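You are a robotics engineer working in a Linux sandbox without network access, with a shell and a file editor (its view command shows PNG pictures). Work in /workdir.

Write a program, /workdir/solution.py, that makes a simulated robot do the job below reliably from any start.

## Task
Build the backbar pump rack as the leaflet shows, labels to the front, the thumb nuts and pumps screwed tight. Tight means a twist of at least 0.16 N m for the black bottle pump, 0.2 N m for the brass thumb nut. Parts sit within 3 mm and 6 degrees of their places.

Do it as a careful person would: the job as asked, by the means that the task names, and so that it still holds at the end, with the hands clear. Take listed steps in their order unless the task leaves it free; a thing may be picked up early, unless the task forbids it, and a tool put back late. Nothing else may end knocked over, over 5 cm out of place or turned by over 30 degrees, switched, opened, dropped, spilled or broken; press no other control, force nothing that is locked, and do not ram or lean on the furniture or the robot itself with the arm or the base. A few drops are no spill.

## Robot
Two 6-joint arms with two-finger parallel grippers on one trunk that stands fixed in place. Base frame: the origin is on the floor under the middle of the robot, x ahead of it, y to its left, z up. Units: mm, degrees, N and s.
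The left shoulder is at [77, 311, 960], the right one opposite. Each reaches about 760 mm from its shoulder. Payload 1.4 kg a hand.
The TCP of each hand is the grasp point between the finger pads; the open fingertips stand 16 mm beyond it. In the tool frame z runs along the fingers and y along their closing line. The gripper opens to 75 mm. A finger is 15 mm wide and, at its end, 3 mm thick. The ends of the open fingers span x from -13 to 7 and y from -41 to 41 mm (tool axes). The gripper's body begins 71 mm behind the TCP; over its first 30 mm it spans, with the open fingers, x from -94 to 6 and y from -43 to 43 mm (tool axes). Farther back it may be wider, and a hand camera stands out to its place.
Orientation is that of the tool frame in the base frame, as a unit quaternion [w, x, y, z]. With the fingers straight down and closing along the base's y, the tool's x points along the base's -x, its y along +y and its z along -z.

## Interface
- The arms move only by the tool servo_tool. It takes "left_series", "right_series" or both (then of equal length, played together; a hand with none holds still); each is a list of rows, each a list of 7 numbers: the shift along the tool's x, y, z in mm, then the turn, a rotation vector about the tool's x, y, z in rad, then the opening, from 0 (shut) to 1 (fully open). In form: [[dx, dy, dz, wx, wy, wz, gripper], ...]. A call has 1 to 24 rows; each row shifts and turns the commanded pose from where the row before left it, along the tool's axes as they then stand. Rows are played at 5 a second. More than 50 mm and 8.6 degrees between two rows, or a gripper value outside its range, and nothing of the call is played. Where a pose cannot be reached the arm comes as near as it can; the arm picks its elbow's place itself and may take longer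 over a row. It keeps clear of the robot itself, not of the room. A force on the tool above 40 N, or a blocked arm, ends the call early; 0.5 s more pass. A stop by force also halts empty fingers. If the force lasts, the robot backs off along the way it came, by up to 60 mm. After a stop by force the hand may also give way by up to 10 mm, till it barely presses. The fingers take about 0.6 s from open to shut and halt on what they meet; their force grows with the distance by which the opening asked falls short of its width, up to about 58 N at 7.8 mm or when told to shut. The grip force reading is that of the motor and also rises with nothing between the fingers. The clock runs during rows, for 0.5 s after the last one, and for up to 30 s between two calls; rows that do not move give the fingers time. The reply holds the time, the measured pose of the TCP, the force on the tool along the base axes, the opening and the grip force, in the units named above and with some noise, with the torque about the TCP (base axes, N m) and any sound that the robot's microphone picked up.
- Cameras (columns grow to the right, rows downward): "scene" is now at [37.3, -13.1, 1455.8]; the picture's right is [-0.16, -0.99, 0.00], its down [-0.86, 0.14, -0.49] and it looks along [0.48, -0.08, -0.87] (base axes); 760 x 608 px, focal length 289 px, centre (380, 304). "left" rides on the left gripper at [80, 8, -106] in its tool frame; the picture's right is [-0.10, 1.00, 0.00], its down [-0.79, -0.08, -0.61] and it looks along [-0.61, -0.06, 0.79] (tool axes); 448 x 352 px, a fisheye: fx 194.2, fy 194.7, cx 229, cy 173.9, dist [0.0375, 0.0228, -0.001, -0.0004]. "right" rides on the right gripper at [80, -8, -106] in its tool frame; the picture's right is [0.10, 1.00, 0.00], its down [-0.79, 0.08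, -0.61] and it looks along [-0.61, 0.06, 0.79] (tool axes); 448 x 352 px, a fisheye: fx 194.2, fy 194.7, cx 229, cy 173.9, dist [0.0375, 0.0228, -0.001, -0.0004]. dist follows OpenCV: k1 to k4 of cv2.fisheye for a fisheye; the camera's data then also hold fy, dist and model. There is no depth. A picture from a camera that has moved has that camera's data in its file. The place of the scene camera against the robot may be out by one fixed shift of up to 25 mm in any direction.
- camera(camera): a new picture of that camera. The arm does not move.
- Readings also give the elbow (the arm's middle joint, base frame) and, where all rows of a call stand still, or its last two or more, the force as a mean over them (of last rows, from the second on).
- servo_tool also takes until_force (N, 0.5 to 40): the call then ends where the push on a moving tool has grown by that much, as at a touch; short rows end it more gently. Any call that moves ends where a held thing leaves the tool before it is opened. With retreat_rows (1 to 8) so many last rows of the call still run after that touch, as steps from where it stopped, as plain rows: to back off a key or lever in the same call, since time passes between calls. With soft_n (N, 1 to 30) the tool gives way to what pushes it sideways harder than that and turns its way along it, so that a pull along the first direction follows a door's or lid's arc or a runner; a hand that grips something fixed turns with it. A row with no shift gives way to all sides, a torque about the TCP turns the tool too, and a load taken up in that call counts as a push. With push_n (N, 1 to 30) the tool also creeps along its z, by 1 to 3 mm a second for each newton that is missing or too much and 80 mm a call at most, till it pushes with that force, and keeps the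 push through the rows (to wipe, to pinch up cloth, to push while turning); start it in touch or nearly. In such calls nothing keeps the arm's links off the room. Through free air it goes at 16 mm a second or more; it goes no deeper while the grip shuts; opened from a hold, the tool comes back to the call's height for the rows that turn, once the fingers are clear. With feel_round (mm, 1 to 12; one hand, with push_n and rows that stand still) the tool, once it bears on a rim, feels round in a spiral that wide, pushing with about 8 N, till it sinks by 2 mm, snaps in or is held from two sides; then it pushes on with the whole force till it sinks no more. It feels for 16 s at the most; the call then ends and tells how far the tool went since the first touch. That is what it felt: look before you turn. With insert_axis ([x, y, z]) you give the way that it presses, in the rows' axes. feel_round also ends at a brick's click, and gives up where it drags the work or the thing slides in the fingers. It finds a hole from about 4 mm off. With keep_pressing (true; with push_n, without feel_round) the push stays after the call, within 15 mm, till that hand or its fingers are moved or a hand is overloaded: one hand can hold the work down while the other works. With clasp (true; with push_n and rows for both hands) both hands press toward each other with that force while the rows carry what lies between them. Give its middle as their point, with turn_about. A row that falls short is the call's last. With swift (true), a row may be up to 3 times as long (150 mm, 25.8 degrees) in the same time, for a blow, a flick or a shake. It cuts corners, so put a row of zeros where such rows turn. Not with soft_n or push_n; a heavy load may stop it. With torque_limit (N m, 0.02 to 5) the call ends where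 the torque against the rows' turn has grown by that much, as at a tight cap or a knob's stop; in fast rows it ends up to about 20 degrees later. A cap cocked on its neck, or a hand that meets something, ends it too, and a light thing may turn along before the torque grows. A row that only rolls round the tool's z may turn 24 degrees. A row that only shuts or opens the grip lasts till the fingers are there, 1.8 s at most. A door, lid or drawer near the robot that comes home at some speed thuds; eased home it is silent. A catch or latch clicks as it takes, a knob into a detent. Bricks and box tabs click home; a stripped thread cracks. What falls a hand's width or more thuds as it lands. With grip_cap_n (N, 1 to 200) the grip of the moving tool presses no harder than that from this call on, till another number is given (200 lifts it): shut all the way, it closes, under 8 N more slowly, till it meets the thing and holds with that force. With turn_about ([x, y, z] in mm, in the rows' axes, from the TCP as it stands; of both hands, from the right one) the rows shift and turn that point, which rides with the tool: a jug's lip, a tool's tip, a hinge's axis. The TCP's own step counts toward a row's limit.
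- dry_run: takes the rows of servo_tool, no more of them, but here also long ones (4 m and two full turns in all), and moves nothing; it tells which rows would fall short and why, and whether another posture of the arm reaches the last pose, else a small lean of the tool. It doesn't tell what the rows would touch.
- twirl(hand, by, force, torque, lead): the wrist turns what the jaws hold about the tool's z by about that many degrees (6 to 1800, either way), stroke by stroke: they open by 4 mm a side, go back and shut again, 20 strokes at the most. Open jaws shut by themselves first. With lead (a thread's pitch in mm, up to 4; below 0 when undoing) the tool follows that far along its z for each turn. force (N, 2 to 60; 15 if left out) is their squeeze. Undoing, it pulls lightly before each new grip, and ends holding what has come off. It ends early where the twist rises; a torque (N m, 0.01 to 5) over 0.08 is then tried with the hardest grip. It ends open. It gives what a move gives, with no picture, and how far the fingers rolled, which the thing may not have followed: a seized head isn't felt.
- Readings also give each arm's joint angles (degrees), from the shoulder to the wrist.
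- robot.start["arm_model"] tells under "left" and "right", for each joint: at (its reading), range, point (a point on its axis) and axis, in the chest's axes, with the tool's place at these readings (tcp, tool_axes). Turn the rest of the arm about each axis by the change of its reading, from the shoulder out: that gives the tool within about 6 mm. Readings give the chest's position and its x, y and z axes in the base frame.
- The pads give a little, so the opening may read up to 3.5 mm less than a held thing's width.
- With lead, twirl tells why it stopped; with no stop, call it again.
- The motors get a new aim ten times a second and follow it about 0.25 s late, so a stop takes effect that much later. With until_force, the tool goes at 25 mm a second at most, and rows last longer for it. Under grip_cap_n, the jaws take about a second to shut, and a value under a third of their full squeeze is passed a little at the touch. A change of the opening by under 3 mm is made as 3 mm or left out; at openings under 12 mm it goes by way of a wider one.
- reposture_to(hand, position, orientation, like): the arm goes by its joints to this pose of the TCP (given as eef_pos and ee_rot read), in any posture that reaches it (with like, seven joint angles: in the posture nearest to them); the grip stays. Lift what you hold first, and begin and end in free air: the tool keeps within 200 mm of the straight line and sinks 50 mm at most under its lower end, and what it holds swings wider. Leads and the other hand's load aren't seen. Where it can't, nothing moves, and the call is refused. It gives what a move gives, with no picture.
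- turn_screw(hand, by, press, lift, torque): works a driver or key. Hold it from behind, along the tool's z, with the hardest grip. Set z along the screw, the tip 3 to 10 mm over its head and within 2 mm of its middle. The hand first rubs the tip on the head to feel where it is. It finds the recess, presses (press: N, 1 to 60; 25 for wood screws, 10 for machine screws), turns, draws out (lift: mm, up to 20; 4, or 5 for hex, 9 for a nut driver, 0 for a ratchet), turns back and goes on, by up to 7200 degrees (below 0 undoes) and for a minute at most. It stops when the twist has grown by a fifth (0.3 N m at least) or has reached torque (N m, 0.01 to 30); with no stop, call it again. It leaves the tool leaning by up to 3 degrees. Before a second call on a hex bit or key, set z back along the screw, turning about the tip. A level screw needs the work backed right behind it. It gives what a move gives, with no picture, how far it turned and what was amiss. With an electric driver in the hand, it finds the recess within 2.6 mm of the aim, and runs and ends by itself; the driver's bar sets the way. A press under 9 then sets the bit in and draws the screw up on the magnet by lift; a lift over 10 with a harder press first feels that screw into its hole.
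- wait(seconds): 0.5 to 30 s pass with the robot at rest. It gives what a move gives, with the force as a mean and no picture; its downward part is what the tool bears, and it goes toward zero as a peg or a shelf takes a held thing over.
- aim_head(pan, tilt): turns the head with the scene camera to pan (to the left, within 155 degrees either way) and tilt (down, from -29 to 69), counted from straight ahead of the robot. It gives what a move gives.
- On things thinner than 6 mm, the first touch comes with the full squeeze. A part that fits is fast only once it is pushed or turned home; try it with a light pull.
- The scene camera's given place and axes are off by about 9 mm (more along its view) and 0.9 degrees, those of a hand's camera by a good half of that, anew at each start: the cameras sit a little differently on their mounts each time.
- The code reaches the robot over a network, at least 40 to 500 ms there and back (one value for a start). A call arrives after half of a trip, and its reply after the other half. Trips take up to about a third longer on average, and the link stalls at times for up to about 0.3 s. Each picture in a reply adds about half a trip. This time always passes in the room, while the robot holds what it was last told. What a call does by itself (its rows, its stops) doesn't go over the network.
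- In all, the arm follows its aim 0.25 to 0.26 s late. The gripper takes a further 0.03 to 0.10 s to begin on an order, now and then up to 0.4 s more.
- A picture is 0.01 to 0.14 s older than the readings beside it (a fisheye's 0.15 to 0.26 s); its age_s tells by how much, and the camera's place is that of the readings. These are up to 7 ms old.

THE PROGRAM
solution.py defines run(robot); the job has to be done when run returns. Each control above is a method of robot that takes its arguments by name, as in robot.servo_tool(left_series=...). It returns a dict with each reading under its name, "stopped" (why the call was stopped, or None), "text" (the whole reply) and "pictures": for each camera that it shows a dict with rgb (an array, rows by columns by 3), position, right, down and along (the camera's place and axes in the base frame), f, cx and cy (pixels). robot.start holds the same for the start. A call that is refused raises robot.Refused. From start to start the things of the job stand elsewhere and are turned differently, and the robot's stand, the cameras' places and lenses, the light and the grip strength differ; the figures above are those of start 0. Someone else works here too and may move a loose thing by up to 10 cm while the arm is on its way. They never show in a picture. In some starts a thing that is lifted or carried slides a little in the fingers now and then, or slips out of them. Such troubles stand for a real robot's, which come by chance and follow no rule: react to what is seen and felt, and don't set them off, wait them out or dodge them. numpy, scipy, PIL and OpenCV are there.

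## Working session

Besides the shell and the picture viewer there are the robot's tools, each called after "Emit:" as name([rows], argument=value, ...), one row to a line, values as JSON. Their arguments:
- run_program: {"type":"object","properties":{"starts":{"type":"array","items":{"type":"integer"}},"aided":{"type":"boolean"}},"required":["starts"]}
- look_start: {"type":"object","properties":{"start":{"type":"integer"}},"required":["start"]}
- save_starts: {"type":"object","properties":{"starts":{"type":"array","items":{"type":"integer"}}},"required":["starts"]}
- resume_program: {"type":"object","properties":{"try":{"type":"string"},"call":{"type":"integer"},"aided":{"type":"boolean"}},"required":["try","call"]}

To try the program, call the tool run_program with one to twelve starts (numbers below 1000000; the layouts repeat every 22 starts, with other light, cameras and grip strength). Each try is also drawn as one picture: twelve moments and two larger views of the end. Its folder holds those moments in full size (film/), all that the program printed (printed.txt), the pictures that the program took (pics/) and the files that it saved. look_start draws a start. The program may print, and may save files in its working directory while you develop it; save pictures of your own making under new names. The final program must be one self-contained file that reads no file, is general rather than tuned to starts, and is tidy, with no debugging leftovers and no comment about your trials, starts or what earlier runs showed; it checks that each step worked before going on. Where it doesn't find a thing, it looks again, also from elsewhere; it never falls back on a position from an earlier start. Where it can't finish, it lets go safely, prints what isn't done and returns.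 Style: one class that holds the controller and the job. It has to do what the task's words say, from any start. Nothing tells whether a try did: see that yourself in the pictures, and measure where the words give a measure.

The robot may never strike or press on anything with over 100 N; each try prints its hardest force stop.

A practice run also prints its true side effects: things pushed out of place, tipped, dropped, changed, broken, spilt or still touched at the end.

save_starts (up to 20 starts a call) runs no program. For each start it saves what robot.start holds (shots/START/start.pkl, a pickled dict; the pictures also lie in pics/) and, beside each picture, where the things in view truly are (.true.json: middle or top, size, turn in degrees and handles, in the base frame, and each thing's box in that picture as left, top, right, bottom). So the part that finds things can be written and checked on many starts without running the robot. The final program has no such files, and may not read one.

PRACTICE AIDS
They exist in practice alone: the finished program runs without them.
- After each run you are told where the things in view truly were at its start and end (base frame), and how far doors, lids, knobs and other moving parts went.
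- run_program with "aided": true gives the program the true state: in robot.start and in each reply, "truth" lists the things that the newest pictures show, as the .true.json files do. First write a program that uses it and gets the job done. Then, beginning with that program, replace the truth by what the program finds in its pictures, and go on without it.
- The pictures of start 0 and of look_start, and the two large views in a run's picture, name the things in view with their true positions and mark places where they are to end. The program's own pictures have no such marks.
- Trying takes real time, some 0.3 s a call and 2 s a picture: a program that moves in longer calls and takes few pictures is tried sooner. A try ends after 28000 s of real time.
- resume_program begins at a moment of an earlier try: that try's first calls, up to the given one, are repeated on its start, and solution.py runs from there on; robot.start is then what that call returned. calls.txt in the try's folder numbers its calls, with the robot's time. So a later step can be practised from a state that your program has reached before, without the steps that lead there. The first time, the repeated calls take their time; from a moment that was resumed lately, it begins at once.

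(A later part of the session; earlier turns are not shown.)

```bash
cd /workdir; cat src/45_grips.py src/50_control.py
```

```text
# ------------------------------------------------------------------ how parts are handled

PAD = np.array([0, 0, 8.0])  # the middle of the fingers' pads; a tilted finger ends about 10 lower
TILTS, ROUND = np.r_[-25, np.arange(15, 86, 5.0)], np.arange(-180, 180, 7.5)


# A point of a part for the middle of the pads, the azimuths of the tool, the part's width there, how much
# wider the fingers open, a penalty, and by how much the whole hand leans about the part's y.
Hold = collections.namedtuple("Hold", "point azimuths width play penalty lean", defaults=(0, 0))


class Handling:
    """The grips for a kind of part, and the heights by which it is taken and put.

    lift takes the part clear of where it lies, depth is the way from the mouth of its place to its seat, and
    slack its room in that mouth. over is the height of what else it passes above the mouth, tail how far it
    reaches below its origin, fall how far above its seat it may be let go, and aside how far it has to be
    drawn back for the camera to see past it. short is by how much it is aimed short of its place, and
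    slide how far it may slide in the fingers. A part with a thread has a torque, a pitch and so many turns.
    """

    def __init__(self, holds, lift, depth, slack, force, tilt=42, past=0.0, stands=True, over=0.0, tail=0.0,
                 fall=4.0, aside=0.0, short=0.4, slide=7.0, torque=None, pitch=0, turns=0):
        self.lift, self.depth, self.slack, self.force, self.stands = lift, depth, slack, force, stands
        self.over, self.tail, self.fall, self.aside, self.short, self.slide = over, tail, fall, aside, short, slide
        self.torque, self.pitch, self.turns = torque, pitch, turns
        rows = np.array([(*hold.point, azimuth, angle, *hold[2:]) for hold in holds for azimuth in hold.azimuths for angle in TILTS])
        x, y, z, azimuths, tilts, self.widths, plays, penalties, leans = rows.T
        self.grips = shift(x, y, z) @ turn(1, leans) @ turn(2, azimuths) @ shift(past) @ pointing(0, tilts) @ shift(*-PAD)
        self.openings, self.penalties = self.widths + plays, penalties + ((tilts - tilt) / 17) ** 2


ALONG = (-90, 90)
HANDLING = {
    "bottle": Handling([Hold((0, 0, 112), ROUND, 23, 22), Hold((0, 0, 112), ROUND, 23, 9, 6)],
                       30, BLOCK_TOP - BASE_TOP, 1.5, 45, past=4, fall=8),
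    "keeper": Handling([Hold((0, y, 7.2 - abs(lean) / 7), ALONG, 40, 12, abs(y) / 25 + abs(lean) / 10, lean)
                        for y in (-108, -36, 0, 36, 108) for lean in (-15, -8, 0, 8, 15)],
                       25, STUD_TOP - POST_TOP, 1.1, 50, tilt=35, stands=False,
                       over=BASE_TOP + NECK_TOP - STUD_TOP, fall=7, aside=65),
    "nut": Handling([Hold((0, 0, 12.5), ROUND, 25.5, 16)], 25, STUD_TOP - POST_TOP - PLATE, 1.0, 50,
                    short=1.1, slide=3.5, torque=0.32, pitch=1, turns=6.3),
    "pump": Handling([Hold((0, 0, 13.2), ROUND, 32, 16)], TUBE + 12, NECK_TOP - COLLAR_SEAT, 1.2, 45,
                     stands=False, tail=TUBE, short=0.7, torque=0.27, pitch=3, turns=3),
    "pan": Handling([Hold((0, side * 98.5, 14.7), (0, 180), 2.5, 9, 3) for side in (-1, 1)]
                    + [Hold((side * 23.2, y, 14.7), ALONG, 2.5, 9, abs(y) / 40) for side in (-1, 1) for y in (-60, -30, 0, 30, 60)]
                    + [Hold((0, y, 14.7), ALONG, 49, 9, abs(y) / 40 - 2) for y in (-70, -40, 0, 40, 70)], 25, 9, 1.7, 40, fall=3),
    "grate": Handling([Hold((0, 0, 22.5), ROUND, 12.4, 16)], 25, 13.6, 1.7, 40),
    "tag": Handling([Hold((0, 0, 27), (0,), 50, 12), Hold((0, 0, 27), ALONG, 5, 12, 5)], 25, RAIL_TOP - BASE_TOP, 0.8, 25, stands=False),
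}


def kind_of(name):
    return next(kind for kind in HANDLING if kind in name)


FIRST_TWIST = 45.0  # by which a thread is started
STEP = 7.5  # between the grips round a part
RAISED = shift(z=8)  # open fingers go round a part this much higher, over its neighbours
JITTER = (0.25, 0.25, 0.25, 0.05, 0.05, 0.05)  # how far one picture's camera may be from where it is reckoned
PLAY = (0.3, 0.3, 0.1, 0.05, 0.05, 0.15)  # how far a part may have shifted in the rack since the last picture
Plan = collections.namedtuple("Plan", "name hand grip width opening goal worth")


def copy_of(part):
    return Part(part.name, part.shape, part.pose)


def landing_spots(how):
    """Where to try a part, ahead of and beside the middle of its place, the likeliest first.

    The camera judges distance worst, and a part that is pressed on a rim slides ahead by itself.
    """
    spots = grid(1.3 * np.arange(-3, 4), 1.0 * np.arange(-2, 3)) * max(how.slack, 1)
    spots = spots[np.argsort(np.linalg.norm(spots / [1.7, 1], axis=1) + 0.01 * spots[:, 0])]
    return np.r_[spots[:1], spots[:5], spots[:19]] - [how.short, 0]


def nozzle_zone(tool):
    """The angles from straight ahead between which a pump's nozzle is in the way of a closing finger."""
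    return 1.37 * (180 - lean_of(tool)) - 14, 150


def first_grip(tools, pump):
    """The first of some tool poses, but for the last, at which the fingers close clear of a pump's nozzle."""
    ahead, (low, high) = (inverse(pump) @ tools[:-1])[:, :3, 2], nozzle_zone(tools[0])
    angle = np.abs(np.degrees(np.arctan2(ahead[:, 1], -ahead[:, 0])))
    return np.minimum(angle - low, high - angle).clip(0).argmin()


def assembly_steps():
    """For each step of the leaflet: the like parts that will do, the part that takes one, and its seats on that."""
    either_way, any_way = turn(2, np.array([0, 180])), turn(2, np.arange(0, 360, 30))
    row = list(zip(COLOURS, (PITCH, 0, -PITCH)))
    rolled = np.concatenate([shift(POCKET_X, 0, POST_TOP + roll / 4) @ turn(1, -roll) @ either_way for roll in (0, 6)])
    return [*(([f"{colour} bottle"], "rack", shift(POCKET_X, y, BASE_TOP) @ either_way) for colour, y in row),
            (["keeper"], "rack", rolled),
            *((["nut 1", "nut 2"], "rack", shift(POCKET_X, y, POST_TOP + PLATE) @ any_way) for y in (POST_Y, -POST_Y)),
            *((["pump 1", "pump 2", "pump 3"], f"{COLOURS[i]} bottle", shift(z=COLLAR_SEAT)[None]) for i in (2, 1, 0)),
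            (["pan"], "rack", shift(PAN_X, 0, BASE_TOP) @ either_way),
            (["grate"], "pan", shift(z=2) @ either_way),
            *(([f"{colour} tag"], "rack", shift(SLOT_X, y, BASE_TOP)[None]) for colour, y in row)]


# ------------------------------------------------------------------ the robot

TABLE_HEIGHT = 740.0
PARKED = np.array([-60.0, 0, 88, 80, 90, 0])
WRIST_TINT = np.array([1.035, 1, 0.937])
# Where each hand takes its first pictures: bearing from the rack's, distance, height, azimuth, tilt, roll.
TOUR = ((45, 250, 270, -15, 5, 0), (38, 370, 270, -50, 35, 20), (28, 460, 280, -50, 50, -15),
        (12, 445, 300, 10, 55, 25), (5, 340, 270, 35, 20, -20), (-14, 330, 260, 35, 10, 25),
        (-7, 490, 270, 55, 45, 0), (6, 510, 250, 0, 35, -25), (20, 330, 330, -20, 40, 0))


class Trouble(Exception):
    """A step that did not work; it may be tried again."""


class Stopped(Trouble):
    """A move that the robot has ended early."""


class Friction:
    """Learns by how much an arm's joints trail their commands, and which way each last moved."""

    def __init__(self):
        self.edges, self.heading = FRICTION.copy(), np.zeros(6)

    def lead(self, side):
        """The command's lead for joints on the verge of going back (side -1) or forth (1), or in between."""
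        return self.edges[0] + (side + 1) / 2 * (self.edges[1] - self.edges[0])

    def side(self, trailing):
        return np.clip(2 * (trailing - self.edges[0]) / np.maximum(self.edges[1] - self.edges[0], 0.2) - 1, -1, 1)

    def learn(self, trailing, moving):
        miss = np.clip(trailing - self.lead(self.heading), -0.6, 0.6) * moving
        self.edges = self.edges + miss * (0.2 + np.outer([-0.1, 0.1], self.heading))
        middle = (self.edges - FRICTION).mean(0)
        self.edges = FRICTION + middle.clip(-1.1, 1.1) + (self.edges - FRICTION - middle).clip(-0.35, 0.35)

    def centre(self):
        """Forgets most of what was learnt of an error in the command."""
        self.edges = self.edges - 0.7 * (self.edges - FRICTION).mean(0)


class RackBuilder:
    """Poses are in the rack's frame, with z = 0 on the table, once the survey has found the rack."""

    def __init__(self, robot):
        self.robot, self.reply = robot, robot.start
        self.aim = {hand: self.read_pose(hand) for hand in SIDE}
        self.opening = dict.fromkeys(SIDE, OPEN)
        self.base = {hand: shift(z=-TABLE_HEIGHT) for hand in SIDE}
        self.zeros = {hand: np.zeros(6) for hand in SIDE}
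        self.mount = {hand: inverse(self.aim[hand]) @ View(robot.start["pictures"][hand]).pose for hand in SIDE}
        self.friction, self.balance = {hand: Friction() for hand in SIDE}, dict.fromkeys(SIDE, 1.0)
        self.parts, self.held, self.built = {}, dict.fromkeys(SIDE), ["rack"]
        self.tried, self.vacated, self.lost = [], [], set()

    # -------------------------------------------------------------- where the hands are

    def read_pose(self, hand):
        pose = shift(*self.reply[f"{hand}_eef_pos"])
        pose[:3, :3] = Rotation.from_quat(self.reply[f"{hand}_ee_rot"], scalar_first=True).as_matrix()
        return pose

    def gap(self, hand):
        return self.reply[f"{hand}_opening"]

    def read_joints(self, hand):
        """The joint angles that agree best with the readings of both the joints and the pose."""
        joints, read = np.delete(self.reply[f"{hand}_joint angles"], 2), self.read_pose(hand)
        pose = forward(hand, joints)
        slope, miss = jacobian(hand, joints, pose[:3, 3]), np.r_[read[:3, 3] - pose[:3, 3], to_twist(read @ inverse(pose))[3:]]
        return joints + np.linalg.solve(slope.T @ slope + np.eye(6), slope.T @ miss)

    def trailing(self, hand):
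        return solve_arm(hand, self.aim[hand])[0] - self.read_joints(hand)

    def link_angles(self, hand):
        """Joint readings with bending and backlash added, but without the errors of the joints' zeros."""
        joints = self.read_joints(hand)
        return joints + sag(hand, joints) - BACKLASH * self.friction[hand].heading

    def joints(self, hand):
        return self.link_angles(hand) + self.zeros[hand]

    def tool(self, hand, joints=None):
        return self.base[hand] @ forward(hand, self.joints(hand) if joints is None else joints)

    def reach(self, hand, poses):
        """Joint angles for poses of the tool, and how much the arm has to spare there."""
        joints, spare = solve_arm(hand, inverse(self.base[hand]) @ poses)
        read = joints - self.zeros[hand]
        return joints, np.minimum(spare, 2 * np.minimum(read - JOINT_MIN, JOINT_MAX - read).min(-1))

    def look(self, hand):
        view = View(self.robot.camera(camera=hand)["pictures"][hand], hand)
        view.joints, view.opening, view.mount = self.link_angles(hand), self.gap(hand), self.mount[hand]
        view.pose = self.tool(hand) @ view.mount
        view.tint(self.balance[hand])
        return view

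    # -------------------------------------------------------------- moving

    def play(self, hand, aims, openings=None, **options):
        """Sends commanded poses, one a row, with the opening in mm for each; tells whether all were within reach."""
        openings = np.broadcast_to(self.opening[hand] if openings is None else openings, len(aims))
        rows, stretch, reached = [], 3 if options.get("swift") else 1, True
        for aim, opening in zip(aims, openings):
            for pose in between(self.aim[hand], aim, 48 * stretch, 8.3 * stretch):
                twist = to_twist(inverse(self.aim[hand]) @ pose)
                twist *= np.abs(twist * [1, 1, 1, 10, 10, 10]).max() > 0.08  # only a row of zeros waits for the fingers
                step, spin = twist[:3].round(1), np.radians(twist[3:]).round(4)  # as fine as the robot takes them
                rows.append([*step.tolist(), *spin.tolist(), float(np.clip(opening / OPEN, 0, 1))])
                self.aim[hand] = self.aim[hand] @ from_twist(np.r_[step, np.degrees(spin)])
        for i in range(0, len(rows), 24):
            try:
                self.reply = self.robot.servo_tool(**{f"{hand}_series": rows[i:i + 24]}, **options)
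            except self.robot.Refused as refusal:
                self.resync(hand)
                raise Trouble(f"a move of the {hand} arm was refused: {refusal}") from None
            self.opening[hand] = OPEN * rows[i:i + 24][-1][6]
            reached &= "out of reach" not in self.reply["text"]
            if self.reply["stopped"]:
                reason = self.reply["stopped"]
                self.resync(hand)
                raise Stopped(f"the {hand} arm {reason}")
        if not reached:
            self.resync(hand)
        return reached

    def drive(self, hand, path, free=True, **options):
        """Takes the joints along a path of true angles, each led by its friction; free says that nothing is touched.

        A joint that is to stand still gets a command in the middle of its friction, which holds it best.
        """
        friction, read = self.friction[hand], self.read_joints(hand)
        steps = np.diff(np.r_[[self.joints(hand)], path], axis=0)
        side = friction.side(self.trailing(hand)) * steps.any(0)
        heading, run, commands = friction.heading, np.zeros(6), []
        for joints, step in zip(path, steps):
            side, heading = (np.clip(state + step / 0.12, -1, 1) for state in (side, heading))
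            run = np.clip(run + step / 0.3, -1, 1)
            commands.append(joints - self.zeros[hand] - sag(hand, joints) + BACKLASH * heading + friction.lead(side))
        free &= self.play(hand, forward(hand, np.clip(commands, JOINT_MIN - 1, JOINT_MAX + 1)), **options)
        for _ in range(3):
            if free and np.abs(self.trailing(hand)).max() > 2:  # the arm may still be on its way
                self.play(hand, [self.aim[hand]] * 2)
        moving, moved = (np.abs(run) > 0.9) & (run * side > 0.8), self.read_joints(hand) - read
        friction.heading = np.where(moving, np.sign(run), np.clip(friction.heading + moved / BACKLASH, -1, 1))
        self.note_drive(hand, path, run, side, free)
        if free and np.abs(self.trailing(hand)).max() > 3.5:
            lag = to_twist(inverse(self.read_pose(hand)) @ self.aim[hand])
            self.resync(hand)
            if np.linalg.norm(lag[:3]) > 14 or np.linalg.norm(lag[3:]) > 3.5:
                raise Trouble(f"something holds the {hand} arm up")
        elif free and np.abs(self.trailing(hand)).max() < 2:
            friction.learn(self.trailing(hand), moving | ~steps.any(0) & (np.abs(moved) > 0.3))

    def note_drive(self, *a):
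        pass

    def follow(self, hand, poses, **options):
        joints, spare = self.reach(hand, np.asarray(poses))
        if spare.min() < -5:
            raise Trouble(f"the {hand} arm can't reach that far")
        self.drive(hand, joints, **options)

    def resync(self, hand):
        """Makes the commands known again; what ends one arm's move also sets the other's command to where it is."""
        for arm in sorted(SIDE, key=lambda arm: arm == hand):
            self.friction[arm].centre()
            for lead in (self.friction[arm].lead(0) * (arm == hand), 0):
                pose = self.aim[arm] = forward(arm, np.clip(self.read_joints(arm) + lead, JOINT_MIN, JOINT_MAX))
                quaternion = Rotation.from_matrix(pose[:3, :3]).as_quat(scalar_first=True)
                with contextlib.suppress(self.robot.Refused):
                    self.reply = self.robot.reposture_to(hand=arm, position=pose[:3, 3].tolist(), orientation=quaternion.tolist())
                    break

    def glide(self, hand, goal, step=12, **options):
        self.follow(hand, between(self.tool(hand), goal, step, 6), **options)

    def swing(self, hand, joints):
        """Goes by the joints, through air that is known to be free."""
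        start = self.joints(hand)
        count = int(np.abs(joints - start).max() / 4.5) + 2
        self.drive(hand, np.linspace(start, joints, count)[1:])

    def slopes(self, hand, spot):
        """The shift of a spot (tool frame) and the turn of the tool, per degree of each joint."""
        joints = self.joints(hand)
        return np.kron(np.eye(2), self.base[hand][:3, :3]) @ jacobian(hand, joints, apply(forward(hand, joints), spot))

    def nudge(self, hand, steps):
        """Moves single joints by small steps, each with a run-up from above or from the side that it last came from."""
        way = np.where([1, 0, 0, 0, 1, 1] * (self.friction[hand].heading < 0), -1, 1)
        start = way * np.minimum(way * steps - RUN_UP, 0) * (steps != 0)
        self.drive(hand, self.joints(hand) + start + np.outer([0, 0, 0.4, 0.7, 0.88, 1], steps - start))

    def settle(self, hand, goal, spot, enough, hover=0.0, length=0.0):
        """Trims joints till a spot (tool frame) is where the goal pose has it; gives the miss that is left.

        With hover the spot stays that high, at the place from which a dip takes it there.
        length is that of a part whose ends have to be in place too.
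        """
        usual = np.array([1, 1, 0.7, 0.12, 0.12, 0.08]) + np.radians(length) * np.array([0, 0, 0, 0.1, 0, 0.5])
        for trial in range(9):
            slope, tool = self.slopes(hand, spot), self.tool(hand)
            miss = np.r_[apply(goal, spot) - apply(tool, spot), to_twist(goal @ inverse(tool))[3:]]
            rise, height = slope[2], -miss[2]
            if hover:
                slope, miss = slope - np.outer(slope[:, 1], rise / rise[1]), miss + slope[:, 1] * height / rise[1]
            weights = np.maximum(usual, np.linalg.norm(miss[3:]) > 2.8)
            error = np.linalg.norm(weights * miss)
            steps = best_steps(weights[:, None] * slope, weights * miss) * (error > enough * (1 + trial / 8))
            if hover and not -5.5 < height + rise @ steps - hover < 7:
                steps[1] = (hover - height - rise @ steps) / rise[1]
            self.say("  settle", trial, height, miss, steps)
            if trial == 8 or not steps.any():
                return error
            self.nudge(hand, steps)

    def dip(self, hand, spot, depth):
        """Lowers a spot (tool frame) by the shoulder joint alone, or lifts it."""
        shares = np.linspace(0, 1, int(max(depth / 2.5, -depth / 5)) + 2)[1:]
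        step = np.eye(6)[1] * -depth / self.slopes(hand, spot)[2, 1]
        self.drive(hand, self.joints(hand) + np.outer(shares, step), free=depth < 0)

    def set_opening(self, hand, opening, **options):
        self.play(hand, [self.aim[hand]], opening, **options)

    # -------------------------------------------------------------- keeping clear

    def obstacles(self, hand, without=()):
        other = next(h for h in SIDE if h != hand)
        away = list(without) + [self.held[hand] and self.held[hand].name]
        return ([part for name, part in self.parts.items() if name not in away]
                + [Part("other hand", gripper_shape(round(self.gap(other)), 20), self.tool(other))])

    def riding(self, hand, opening=None):
        """The gripper and what it holds, in the tool's frame."""
        opening = max(self.gap(hand), self.opening[hand]) if opening is None else opening
        return [Part("gripper", gripper_shape(round(opening), 4), np.eye(4))] + [p for p in [self.held[hand]] if p]

    def arm_gap(self, hand, joints, obstacles):
        """The gap between the obstacles and the forearm with the link that follows it."""
        elbow, knee, wrist = (apply(self.base[hand], frame[:3, 3]) for frame in links(hand, joints)[2:5])
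        points = np.r_[np.linspace(elbow, knee, 6)[2:], np.linspace(knee, wrist, 3)[1:]]
        return depth_in(points, np.concatenate([p.planes() for p in obstacles])) - 42

    def detours(self, hand, pose):
        """Joint angles for the pose and for poses above it, drawn back toward the shoulder."""
        back = unit((apply(self.base[hand], shoulder(hand)) - pose[:3, 3]) * [1, 1, 0])
        found = [self.reach(hand, pose)[0]]
        for lift, pull in ((30, 0), (70, 0), (120, 0), (170, 0), (30, 50), (80, 60), (140, 60), (200, 70), (150, 140), (260, 150)):
            joints, spare = self.reach(hand, shift(*(lift * Z + pull * back)) @ pose @ turn(1, np.array([0, -8, -16])))
            found += list(joints[spare > 3][:1])
        return found

    def travel(self, hand, goal):
        """Takes the hand to a pose by the shortest way found that keeps clear of everything."""
        moving, obstacles, start = self.riding(hand), self.obstacles(hand), self.tool(hand)
        ends = np.array([start, goal])
        room = clearance(moving, ends, obstacles)
        stops = self.detours(hand, start), self.detours(hand, goal)

        def length(a, b):
            return np.abs(b - a) @ [9, 8, 7, 3.5, 3, 2] / 1.8

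        @functools.cache
        def leg(a, b):
            a, b = stops[a[0]][a[1]], stops[b[0]][b[1]]
            path = np.linspace(a, b, int(length(a, b) / 9) + 2)[1:]
            poses = self.tool(hand, path)
            apart = np.linalg.norm(poses[:, None, :3, 3] - ends[:, :3, 3], axis=2)
            gaps = clearance(moving, poses, obstacles)
            return path, gaps, np.min(gaps - np.minimum(18, np.min(room - 1.5 + 0.25 * apart, 1)))

        routes = sorted(itertools.product(range(len(stops[0])), range(len(stops[1]))), key=lambda r: sum(
            map(length, (stops[0][0], stops[0][r[0]], stops[1][r[1]]), (stops[0][r[0]], stops[1][r[1]], stops[1][0]))))
        best, margin = None, -12
        for i, j in routes:
            legs = [((0, 0), (0, i)), ((1, j), (1, 0)), ((0, i), (1, j))]
            if all(leg(*pair)[2] > margin for pair in legs):
                best, margin = [leg(*legs[k]) for k in (0, 2, 1)], min(leg(*pair)[2] for pair in legs)
                if margin >= 0:
                    break
        if best is None or min(b[1].min() for b in best) < min(1, room.min() - 2):
            raise Trouble(f"no free way for the {hand} hand")
        path, gaps = (np.concatenate([b[k] for b in best]) for k in (0, 1))
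        path, gaps = np.r_[[stops[0][0]], path], np.r_[room[0], gaps]
        strides = np.r_[0, np.maximum(length(path[:-1], path[1:]), 1e-3)]
        covered = np.cumsum(strides)
        speed = np.minimum(np.clip(1.6 * ndimage.minimum_filter1d(gaps, 3), 10, 40), 10 + np.minimum(covered, covered[-1] - covered))
        clock = np.cumsum(strides / speed)
        ticks = np.linspace(0, clock[-1], int(clock[-1]) + 2)[1:]
        self.drive(hand, np.transpose([np.interp(ticks, clock, column) for column in path.T]))

    def park(self, hand):
        self.travel(hand, self.tool(hand, PARKED))

    # -------------------------------------------------------------- calibration

    def camera_pose(self, hand, link_angles, errors):
        seat = shift(*shoulder(hand)) @ from_twist(errors[12:]) @ shift(*-shoulder(hand))
        return self.base[hand] @ seat @ forward(hand, link_angles + errors[:6]) @ self.mount[hand] @ from_twist(errors[6:12])

    def find_mount(self, hand, views):
        """Seats the camera on its gripper by the outline of the fingers, and balances its colours by the wrist."""
        steady = copy.copy(views[0])
        steady.rgb = np.percentile([view.rgb for view in views], 60, axis=0).astype(np.uint8)
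        wrist = steady.rgb[-27:-7, 200:260].mean((0, 1)) + 6
        self.balance[hand] = np.clip(wrist[1] * WRIST_TINT / wrist, 0.85, 1.18)
        for view in views + [steady]:
            view.tint(self.balance[hand])
        steady.pose, steady.mount = self.mount[hand], None
        fingers = Part("fingers", finger_outline(), np.eye(4))
        share = fit([([steady], shift(*steady.pose[:3, 3]), [5, 4, 5, 0.4, 0.4, 0.4])], [fingers], [steady])[0]
        if share[0] < 0.35:
            raise Trouble(f"the {hand} camera doesn't see its fingers")
        self.mount[hand] = steady.pose
        for view in views:
            view.pose, view.mount = self.tool(hand, view.joints) @ steady.pose, steady.pose

    def calibrate(self, views):
        """Finds the errors of the joints' zeros and of the seats from features that the pictures share."""
        features = [find_features(view, ndimage.binary_erosion(view.open_sight(), iterations=3)) for view in views]
        matches = {(i, j): match_features(features[i][1], features[j][1])
                   for i, j in itertools.combinations(range(len(views)), 2)
                   if views[i].pose[:3, 2] @ views[j].pose[:3, 2] > 0.5}
        count, own = len(views), {"left": slice(0, 18), "right": slice(18, 36)}
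        spread = np.r_[ERROR_SPREAD, ERROR_SPREAD, np.tile([0.3, 0.3, 0.3, 0.06, 0.06, 0.06], count)]
        state = np.zeros(len(spread))
        for tolerance in (0.12, 0.05, 0.015, 0.006):
            points, *sightings = landmarks(views, [f[0] for f in features], matches, tolerance)
            if len(points) < 100:
                raise Trouble("the hand cameras see too little to calibrate the arms")
            for _ in range(6):
                slope = np.c_[np.zeros((6 * count, 36)), np.eye(6 * count)]
                for i, view in enumerate(views):
                    first, *nudged = (self.camera_pose(view.hand, view.joints, state[own[view.hand]] + nudge)
                                      for nudge in np.r_[np.zeros((1, 18)), 0.01 * np.eye(18)])
                    slope[6 * i:6 * i + 6, own[view.hand]] = np.transpose([to_twist(inverse(first) @ p) for p in nudged]) / 0.01
                normal, pull, follow, self.error = reduce_bundle(views, points, *sightings)
                step = np.linalg.solve(slope.T @ normal @ slope + np.diag(spread ** -2), slope.T @ pull - state / spread ** 2)
                state, points = state + step, follow(slope @ step)
                for view, twist in zip(views, state[36:].reshape(-1, 6)):
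                    view.pose = self.camera_pose(view.hand, view.joints, state[own[view.hand]]) @ from_twist(twist)
        for hand in SIDE:
            errors = state[own[hand]]
            self.base[hand] = self.base[hand] @ shift(*shoulder(hand)) @ from_twist(errors[12:]) @ shift(*-shoulder(hand))
            self.zeros[hand], self.mount[hand] = errors[:6], self.mount[hand] @ from_twist(errors[6:12])
        self.state, self.points = state, len(points)

    def take_tour(self, hand, aside=0.0):
        """Pictures of the table from high above it, in many postures; aside turns the whole tour inward."""
        middle = apply(self.base[hand], shoulder(hand)) * [1, 1, 0]
        toward, side, views = np.degrees(np.arctan2(-middle[1], -middle[0])), SIDE[hand], []
        for bearing, distance, height, azimuth, tilt, roll in TOUR:
            pose = shift(*middle) @ turn(2, toward + side * (bearing - aside)) @ shift(distance, 0, height)
            self.swing(hand, self.reach(hand, pose @ pointing(side * azimuth, tilt) @ turn(2, roll))[0])
            views.append(self.look(hand))
        self.swing(hand, PARKED)
        return views
```

```bash
cd /workdir; cat src/60_survey.py src/80_job.py
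```

```text
    # -------------------------------------------------------------- finding things

    def reframe(self, pose, views):
        """Makes a pose the origin."""
        for hand in SIDE:
            self.base[hand] = inverse(pose) @ self.base[hand]
        for thing in list(views) + list(self.parts.values()):
            thing.pose = inverse(pose) @ thing.pose

    def others(self, *names):
        return [part for name, part in self.parts.items() if name not in names]

    def blockers(self, *names):
        """What may hide the named parts."""
        return self.others(*names) + [TABLE]

    def find(self, name, views, height=0.0, middle=(40, 0), reach=(280, 440), yaws=None, least=0.0):
        """Looks for a part that stands upright at a height, wherever no other part is."""
        shape, others = SHAPES[name.rstrip(" 123")], self.blockers(name)
        length, width = np.ptp(shape.skin, axis=0)[[1, 0]]
        yaws = np.arange(0, 180, 4 if length > 100 else 15 if length > 1.5 * width else 22.5) if yaws is None else yaws
        known = [part for part in others if part.shape.colour]
        best, most = None, least
        for score, pose in guesses(views, shape, height, known, middle, reach, yaws):
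            part = Part(name, shape, pose)
            (share,), (count,), _ = fit([([part], pose, [3, 3, 1, 0, 0, 2 + 400 / length])], [part], views, others)
            core = apply(part.pose, template(shape)[0])
            free = all(depth_in(core, other.planes()) > -1 for other in known)
            if free and score > 0.08 and share > 0.18 and score * share > most:
                best, most = part, score * share
        if best is None:
            raise Trouble(f"the {name} is not in sight")
        self.parts[name] = best
        self.say("found", name, most, to_twist(best.pose))
        best.pose = flat_pose(*best.pose[:3, 3], wrap(yaw_of(best.pose), 180))
        if "bottle" in name or "pump" in name:
            self.find_turn(best, views, np.arange(0, 180 if "bottle" in name else 360, 22.5))
        return best

    def find_turn(self, part, views, turns):
        """Tries turns of a part about its axis, for its label or its nozzle, and keeps the best."""
        trials = [Part(part.name, part.shape, pose) for pose in part.pose @ turn(2, turns)]
        spread, others = [1, 1, 0.5, 0, 0, turns[1] / 3], self.blockers(part.name)
        fits = [fit([([trial], trial.pose, spread)], [trial], views, others, 2) for trial in trials]
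        score = [count[0] * share[0] for share, count, _ in fits]
        part.pose = trials[np.argmax(score)].pose

    def scene_view(self):
        view = View(self.robot.camera(camera="scene")["pictures"]["scene"])
        view.pose = self.base["left"] @ view.pose
        return view

    def set_support(self, name, carried, views):
        """Puts the stand or the holder under the row of three that it carries."""
        row = np.array([self.parts[n].pose[:2, 3] for n in carried])
        along = np.linalg.svd(row - row.mean(0))[2][0]
        pose = flat_pose(*row.mean(0), 0, wrap(np.degrees(np.arctan2(along[1], along[0])) - 90 * (name == "holder"), 180))
        self.parts[name] = Part(name, SHAPES[name], pose)

    def survey(self):
        for hand in SIDE:
            self.swing(hand, PARKED)
        self.resync(hand)
        scene = self.scene_view()
        score, pose = guesses([scene], SHAPES["rack"], 0, [], (500, 0), (300, 600), np.arange(-60, 61, 5), 1, 6)[0]
        self.reframe(pose, [])
        tours = {hand: self.take_tour(hand) for hand in SIDE}
        for hand in SIDE:
            self.find_mount(hand, tours[hand])
        views = tours["left"] + tours["right"]
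        self.calibrate(views)
        for aside in (8, -8):
            with contextlib.suppress(Trouble):
                return self.find_all(views)
            views += [view for hand in SIDE for view in self.take_tour(hand, aside)]
        self.find_all(views)

    def find_all(self, views):
        rack = Part("rack", SHAPES["rack"], guesses(views, SHAPES["rack"], 0, [], (0, 0), (70, 70), np.arange(-12, 13, 2), 1)[0][1])
        for spread in ([5, 5, 7, 0.5, 0.7, 1.5], [1, 1, 1, 0.5, 0.5, 0.5]):
            share = fit([([rack], rack.pose, spread)], [rack], views)[0][0]
        self.say("rack", share)
        if share < 0.4:
            raise Trouble("the rack is not in sight")
        self.parts = {"rack": rack, "deck": Part("deck", SHAPES["deck"], self.base["right"])}
        self.reframe(rack.pose, views)
        self.find("leaflet", views, 0, (150, 0), (60, 120), np.arange(-12, 13, 3))
        pumps, tags = [f"pump {n}" for n in (1, 2, 3)], [f"{colour} tag" for colour in COLOURS]
        for name in pumps:
            self.find(name, views, STAND_TOP, yaws=np.arange(0, 360, 45))
        self.set_support("stand", pumps, views)
        for colour in COLOURS:
            self.find(f"{colour} bottle", views, yaws=np.arange(0, 90, 22.5))
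        keeper = self.find("keeper", views, REST_TOP)
        self.parts["rest"] = Part("rest", SHAPES["rest"], keeper.pose @ shift(z=-REST_TOP))
        for name in ("pan", "grate"):
            self.find(name, views)
        for name in tags:
            self.find(name, views, HOLDER_FLOOR)
        self.set_support("holder", tags, views)
        holder = self.parts["holder"]
        fit([([holder], holder.pose, [2, 2, 0.5, 0, 0, 1.5])], [holder], views, self.blockers("holder"))
        for name in tags:
            slot = np.round(apply(inverse(holder.pose), self.parts[name].pose[:3, 3])[1] / PITCH)
            self.parts[name].pose = holder.pose @ shift(0, slot * PITCH, HOLDER_FLOOR)
        for name in ("nut 1", "nut 2"):
            self.find(name, views, yaws=[0])
        for name, part in self.parts.items():
            if name not in ("rest", "rack", "deck", *tags):
                fit([([part], part.pose, [1.5, 1.5, 1, 0, 0, 2])], [part], views, self.blockers(name))

    def say(self, *words):
        pass

    # -------------------------------------------------------------- the job

    def fetch(self, names, host, seats):
        """Picks one of some like parts up by a grip that suits a seat, if need be after standing it elsewhere first."""
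        how, parts, goals = HANDLING[kind_of(names[0])], [self.parts[name] for name in names], self.parts[host].pose @ seats
        plan = self.plan(parts, goals, how)
        relay = how.stands and (plan is None or plan.worth < -3) and self.plan_relay(parts, goals, how, plan)
        if relay:
            first, spot = relay
            self.take(first)
            self.set_down(first.hand, spot)
            plan = self.plan([self.parts[first.name]], goals, how)
        if plan is None:
            raise Trouble(f"no grip takes the {names[0]} to its place")
        self.take(plan)
        self.held[plan.hand].host, self.held[plan.hand].seat = host, seats[plan.goal]
        return plan.hand

    def plan_relay(self, parts, goals, how, direct):
        """A plan that takes one of the parts to a free spot from which it gets to a goal more easily, and that spot."""
        flat, best, top = copy.copy(how), None, direct.worth + 6 if direct else -np.inf
        flat.depth, flat.torque = 0, None
        spots = [self.parts["rack"].pose @ shift(PAN_X, y, BASE_TOP) for y in (-45, 0, 45)] + self.vacated
        for part, spot in itertools.product(parts, spots):
            poses = spot @ turn(2, np.arange(0, 360, 45))
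            poses = poses[clearance([Part("load", part.shape, shift(z=6))], poses, self.others(part.name), floor=False) > 5]
            first = self.plan([part], poses, flat)
            second = first and self.plan([Part(part.name, part.shape, poses[first.goal])], goals, how)
            if second and second.worth + min(first.worth, 0) / 4 > top:
                best, top = (first, poses[first.goal]), second.worth + min(first.worth, 0) / 4
        return best

    def place(self, hand, seat):
        """Sets the held part in its place and lets go of it."""
        part = self.held[hand]
        self.put(hand)
        self.release(hand)
        part.seat, part.to_go = seat, max(360 * part.how.turns - FIRST_TWIST, 0)
        self.built.append(part.name)
        self.vacated += [shift(*part.source[:2, 3])] * part.how.stands
        self.withdraw(hand)
        if not part.how.torque:
            part.pose = self.place_of(part)
            if not self.seated(part.name, [self.sight(hand, part.host)]):
                raise Trouble(f"the {part.name} doesn't sit in its place")

    def build(self, names, host, seats):
        """One step of the leaflet. After a trouble it goes on with a part that is still held well, or else looks the table over."""
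        names, how = [name for name in names if name not in self.built], HANDLING[kind_of(names[0])]
        for attempt in range(8):
            try:
                hand = next((h for h in SIDE if attempt % 2 and self.holds(h) and self.held[h].seat is not None and not self.has_slid(h)), None)
                if hand:
                    self.lift_clear(hand)
                elif attempt:
                    self.recover([] if how.torque else names, attempt)
                if not any(name in self.built for name in names):
                    self.place(hand or self.fetch(names, host, seats), seats[0])
                if how.torque:
                    self.screw(self.built[-1])
                return
            except Trouble as trouble:
                self.say("TROUBLE", trouble)
                self.mark(f"trouble {len(self.built)} {attempt}")
                last = trouble
        raise last

    def free_hand(self, hand):
        """Puts back what the hand still holds, and parks it."""
        held = self.held[hand]
        if self.holds(hand):
            self.lift_clear(hand)
            self.set_down(hand, held.source)
        elif np.abs(self.joints(hand) - PARKED).max() > 6:
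            if held:
                held.pose, self.parts[held.name], self.held[hand] = held.source, held, None
                self.lost.add(held.name)
            if self.opening[hand] == 0:
                self.drive(hand, [self.joints(hand)] * 2, False, openings=[0, min(self.gap(hand) + 14, OPEN)])
            if clearance(self.riding(hand), [self.tool(hand)], self.obstacles(hand))[0] < 12:
                with contextlib.suppress(Trouble):
                    self.withdraw(hand)
        self.opening[hand] = self.gap(hand)
        self.park(hand)

    def find_again(self, names, views, heights):
        """Looks for a part round where it was; the other parts named have gone with it."""
        old, riders = self.parts[names[0]].pose, [self.parts.pop(name) for name in names[1:]]
        for height, reach in itertools.product(heights, (140, 260)):
            with contextlib.suppress(Trouble):
                self.find(names[0], views, height, old[:2, 3], (reach, reach), least=0.06)
                self.lost.discard(names[0])
                break
        for rider in riders:
            rider.pose, self.parts[rider.name] = self.parts[names[0]].pose @ inverse(old) @ rider.pose, rider

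    def recover(self, doubted, attempt):
        """Frees the hands and finds everything anew; doubted parts that were let go have to show in their places."""
        for hand in SIDE:
            self.free_hand(hand)
        views = [view for hand in SIDE for view in self.take_tour(hand, 8 * (attempt % 3 - 1))]
        if not self.match(self.built, views, (3, 3, 1, 0.1, 0.1, 1), (12, 12, 1, 0.1, 0.1, 5), least=0.45):
            self.find_again(self.built, views, [0])
        for name in doubted:
            if name in self.built and not self.seated(name, views):
                self.built.remove(name)
        for name in [n for n in self.parts if n not in self.built and any(kind in n for kind in HANDLING)]:
            if name in self.lost or not self.match([name], views, (2, 2, 1, 0.2, 0.2, 2)):
                self.find_again([name], views, [self.parts[name].pose[2, 3], 0])

    def run(self):
        steps, trouble = assembly_steps(), None
        try:
            self.survey()
            while steps:
                self.build(*steps[0])
                del steps[0]
        except Trouble as error:
            trouble = error
        for hand, _ in itertools.product(SIDE if self.parts else (), range(2)):
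            with contextlib.suppress(Trouble):
                self.free_hand(hand)
        if trouble:
            print(f"Stopped: {trouble}. Not done: {', '.join(names[0].rstrip(' 1') for names, _, _ in steps)}.")
        else:
            print("The rack is built.")


def run(robot):
    RackBuilder(robot).run()
```

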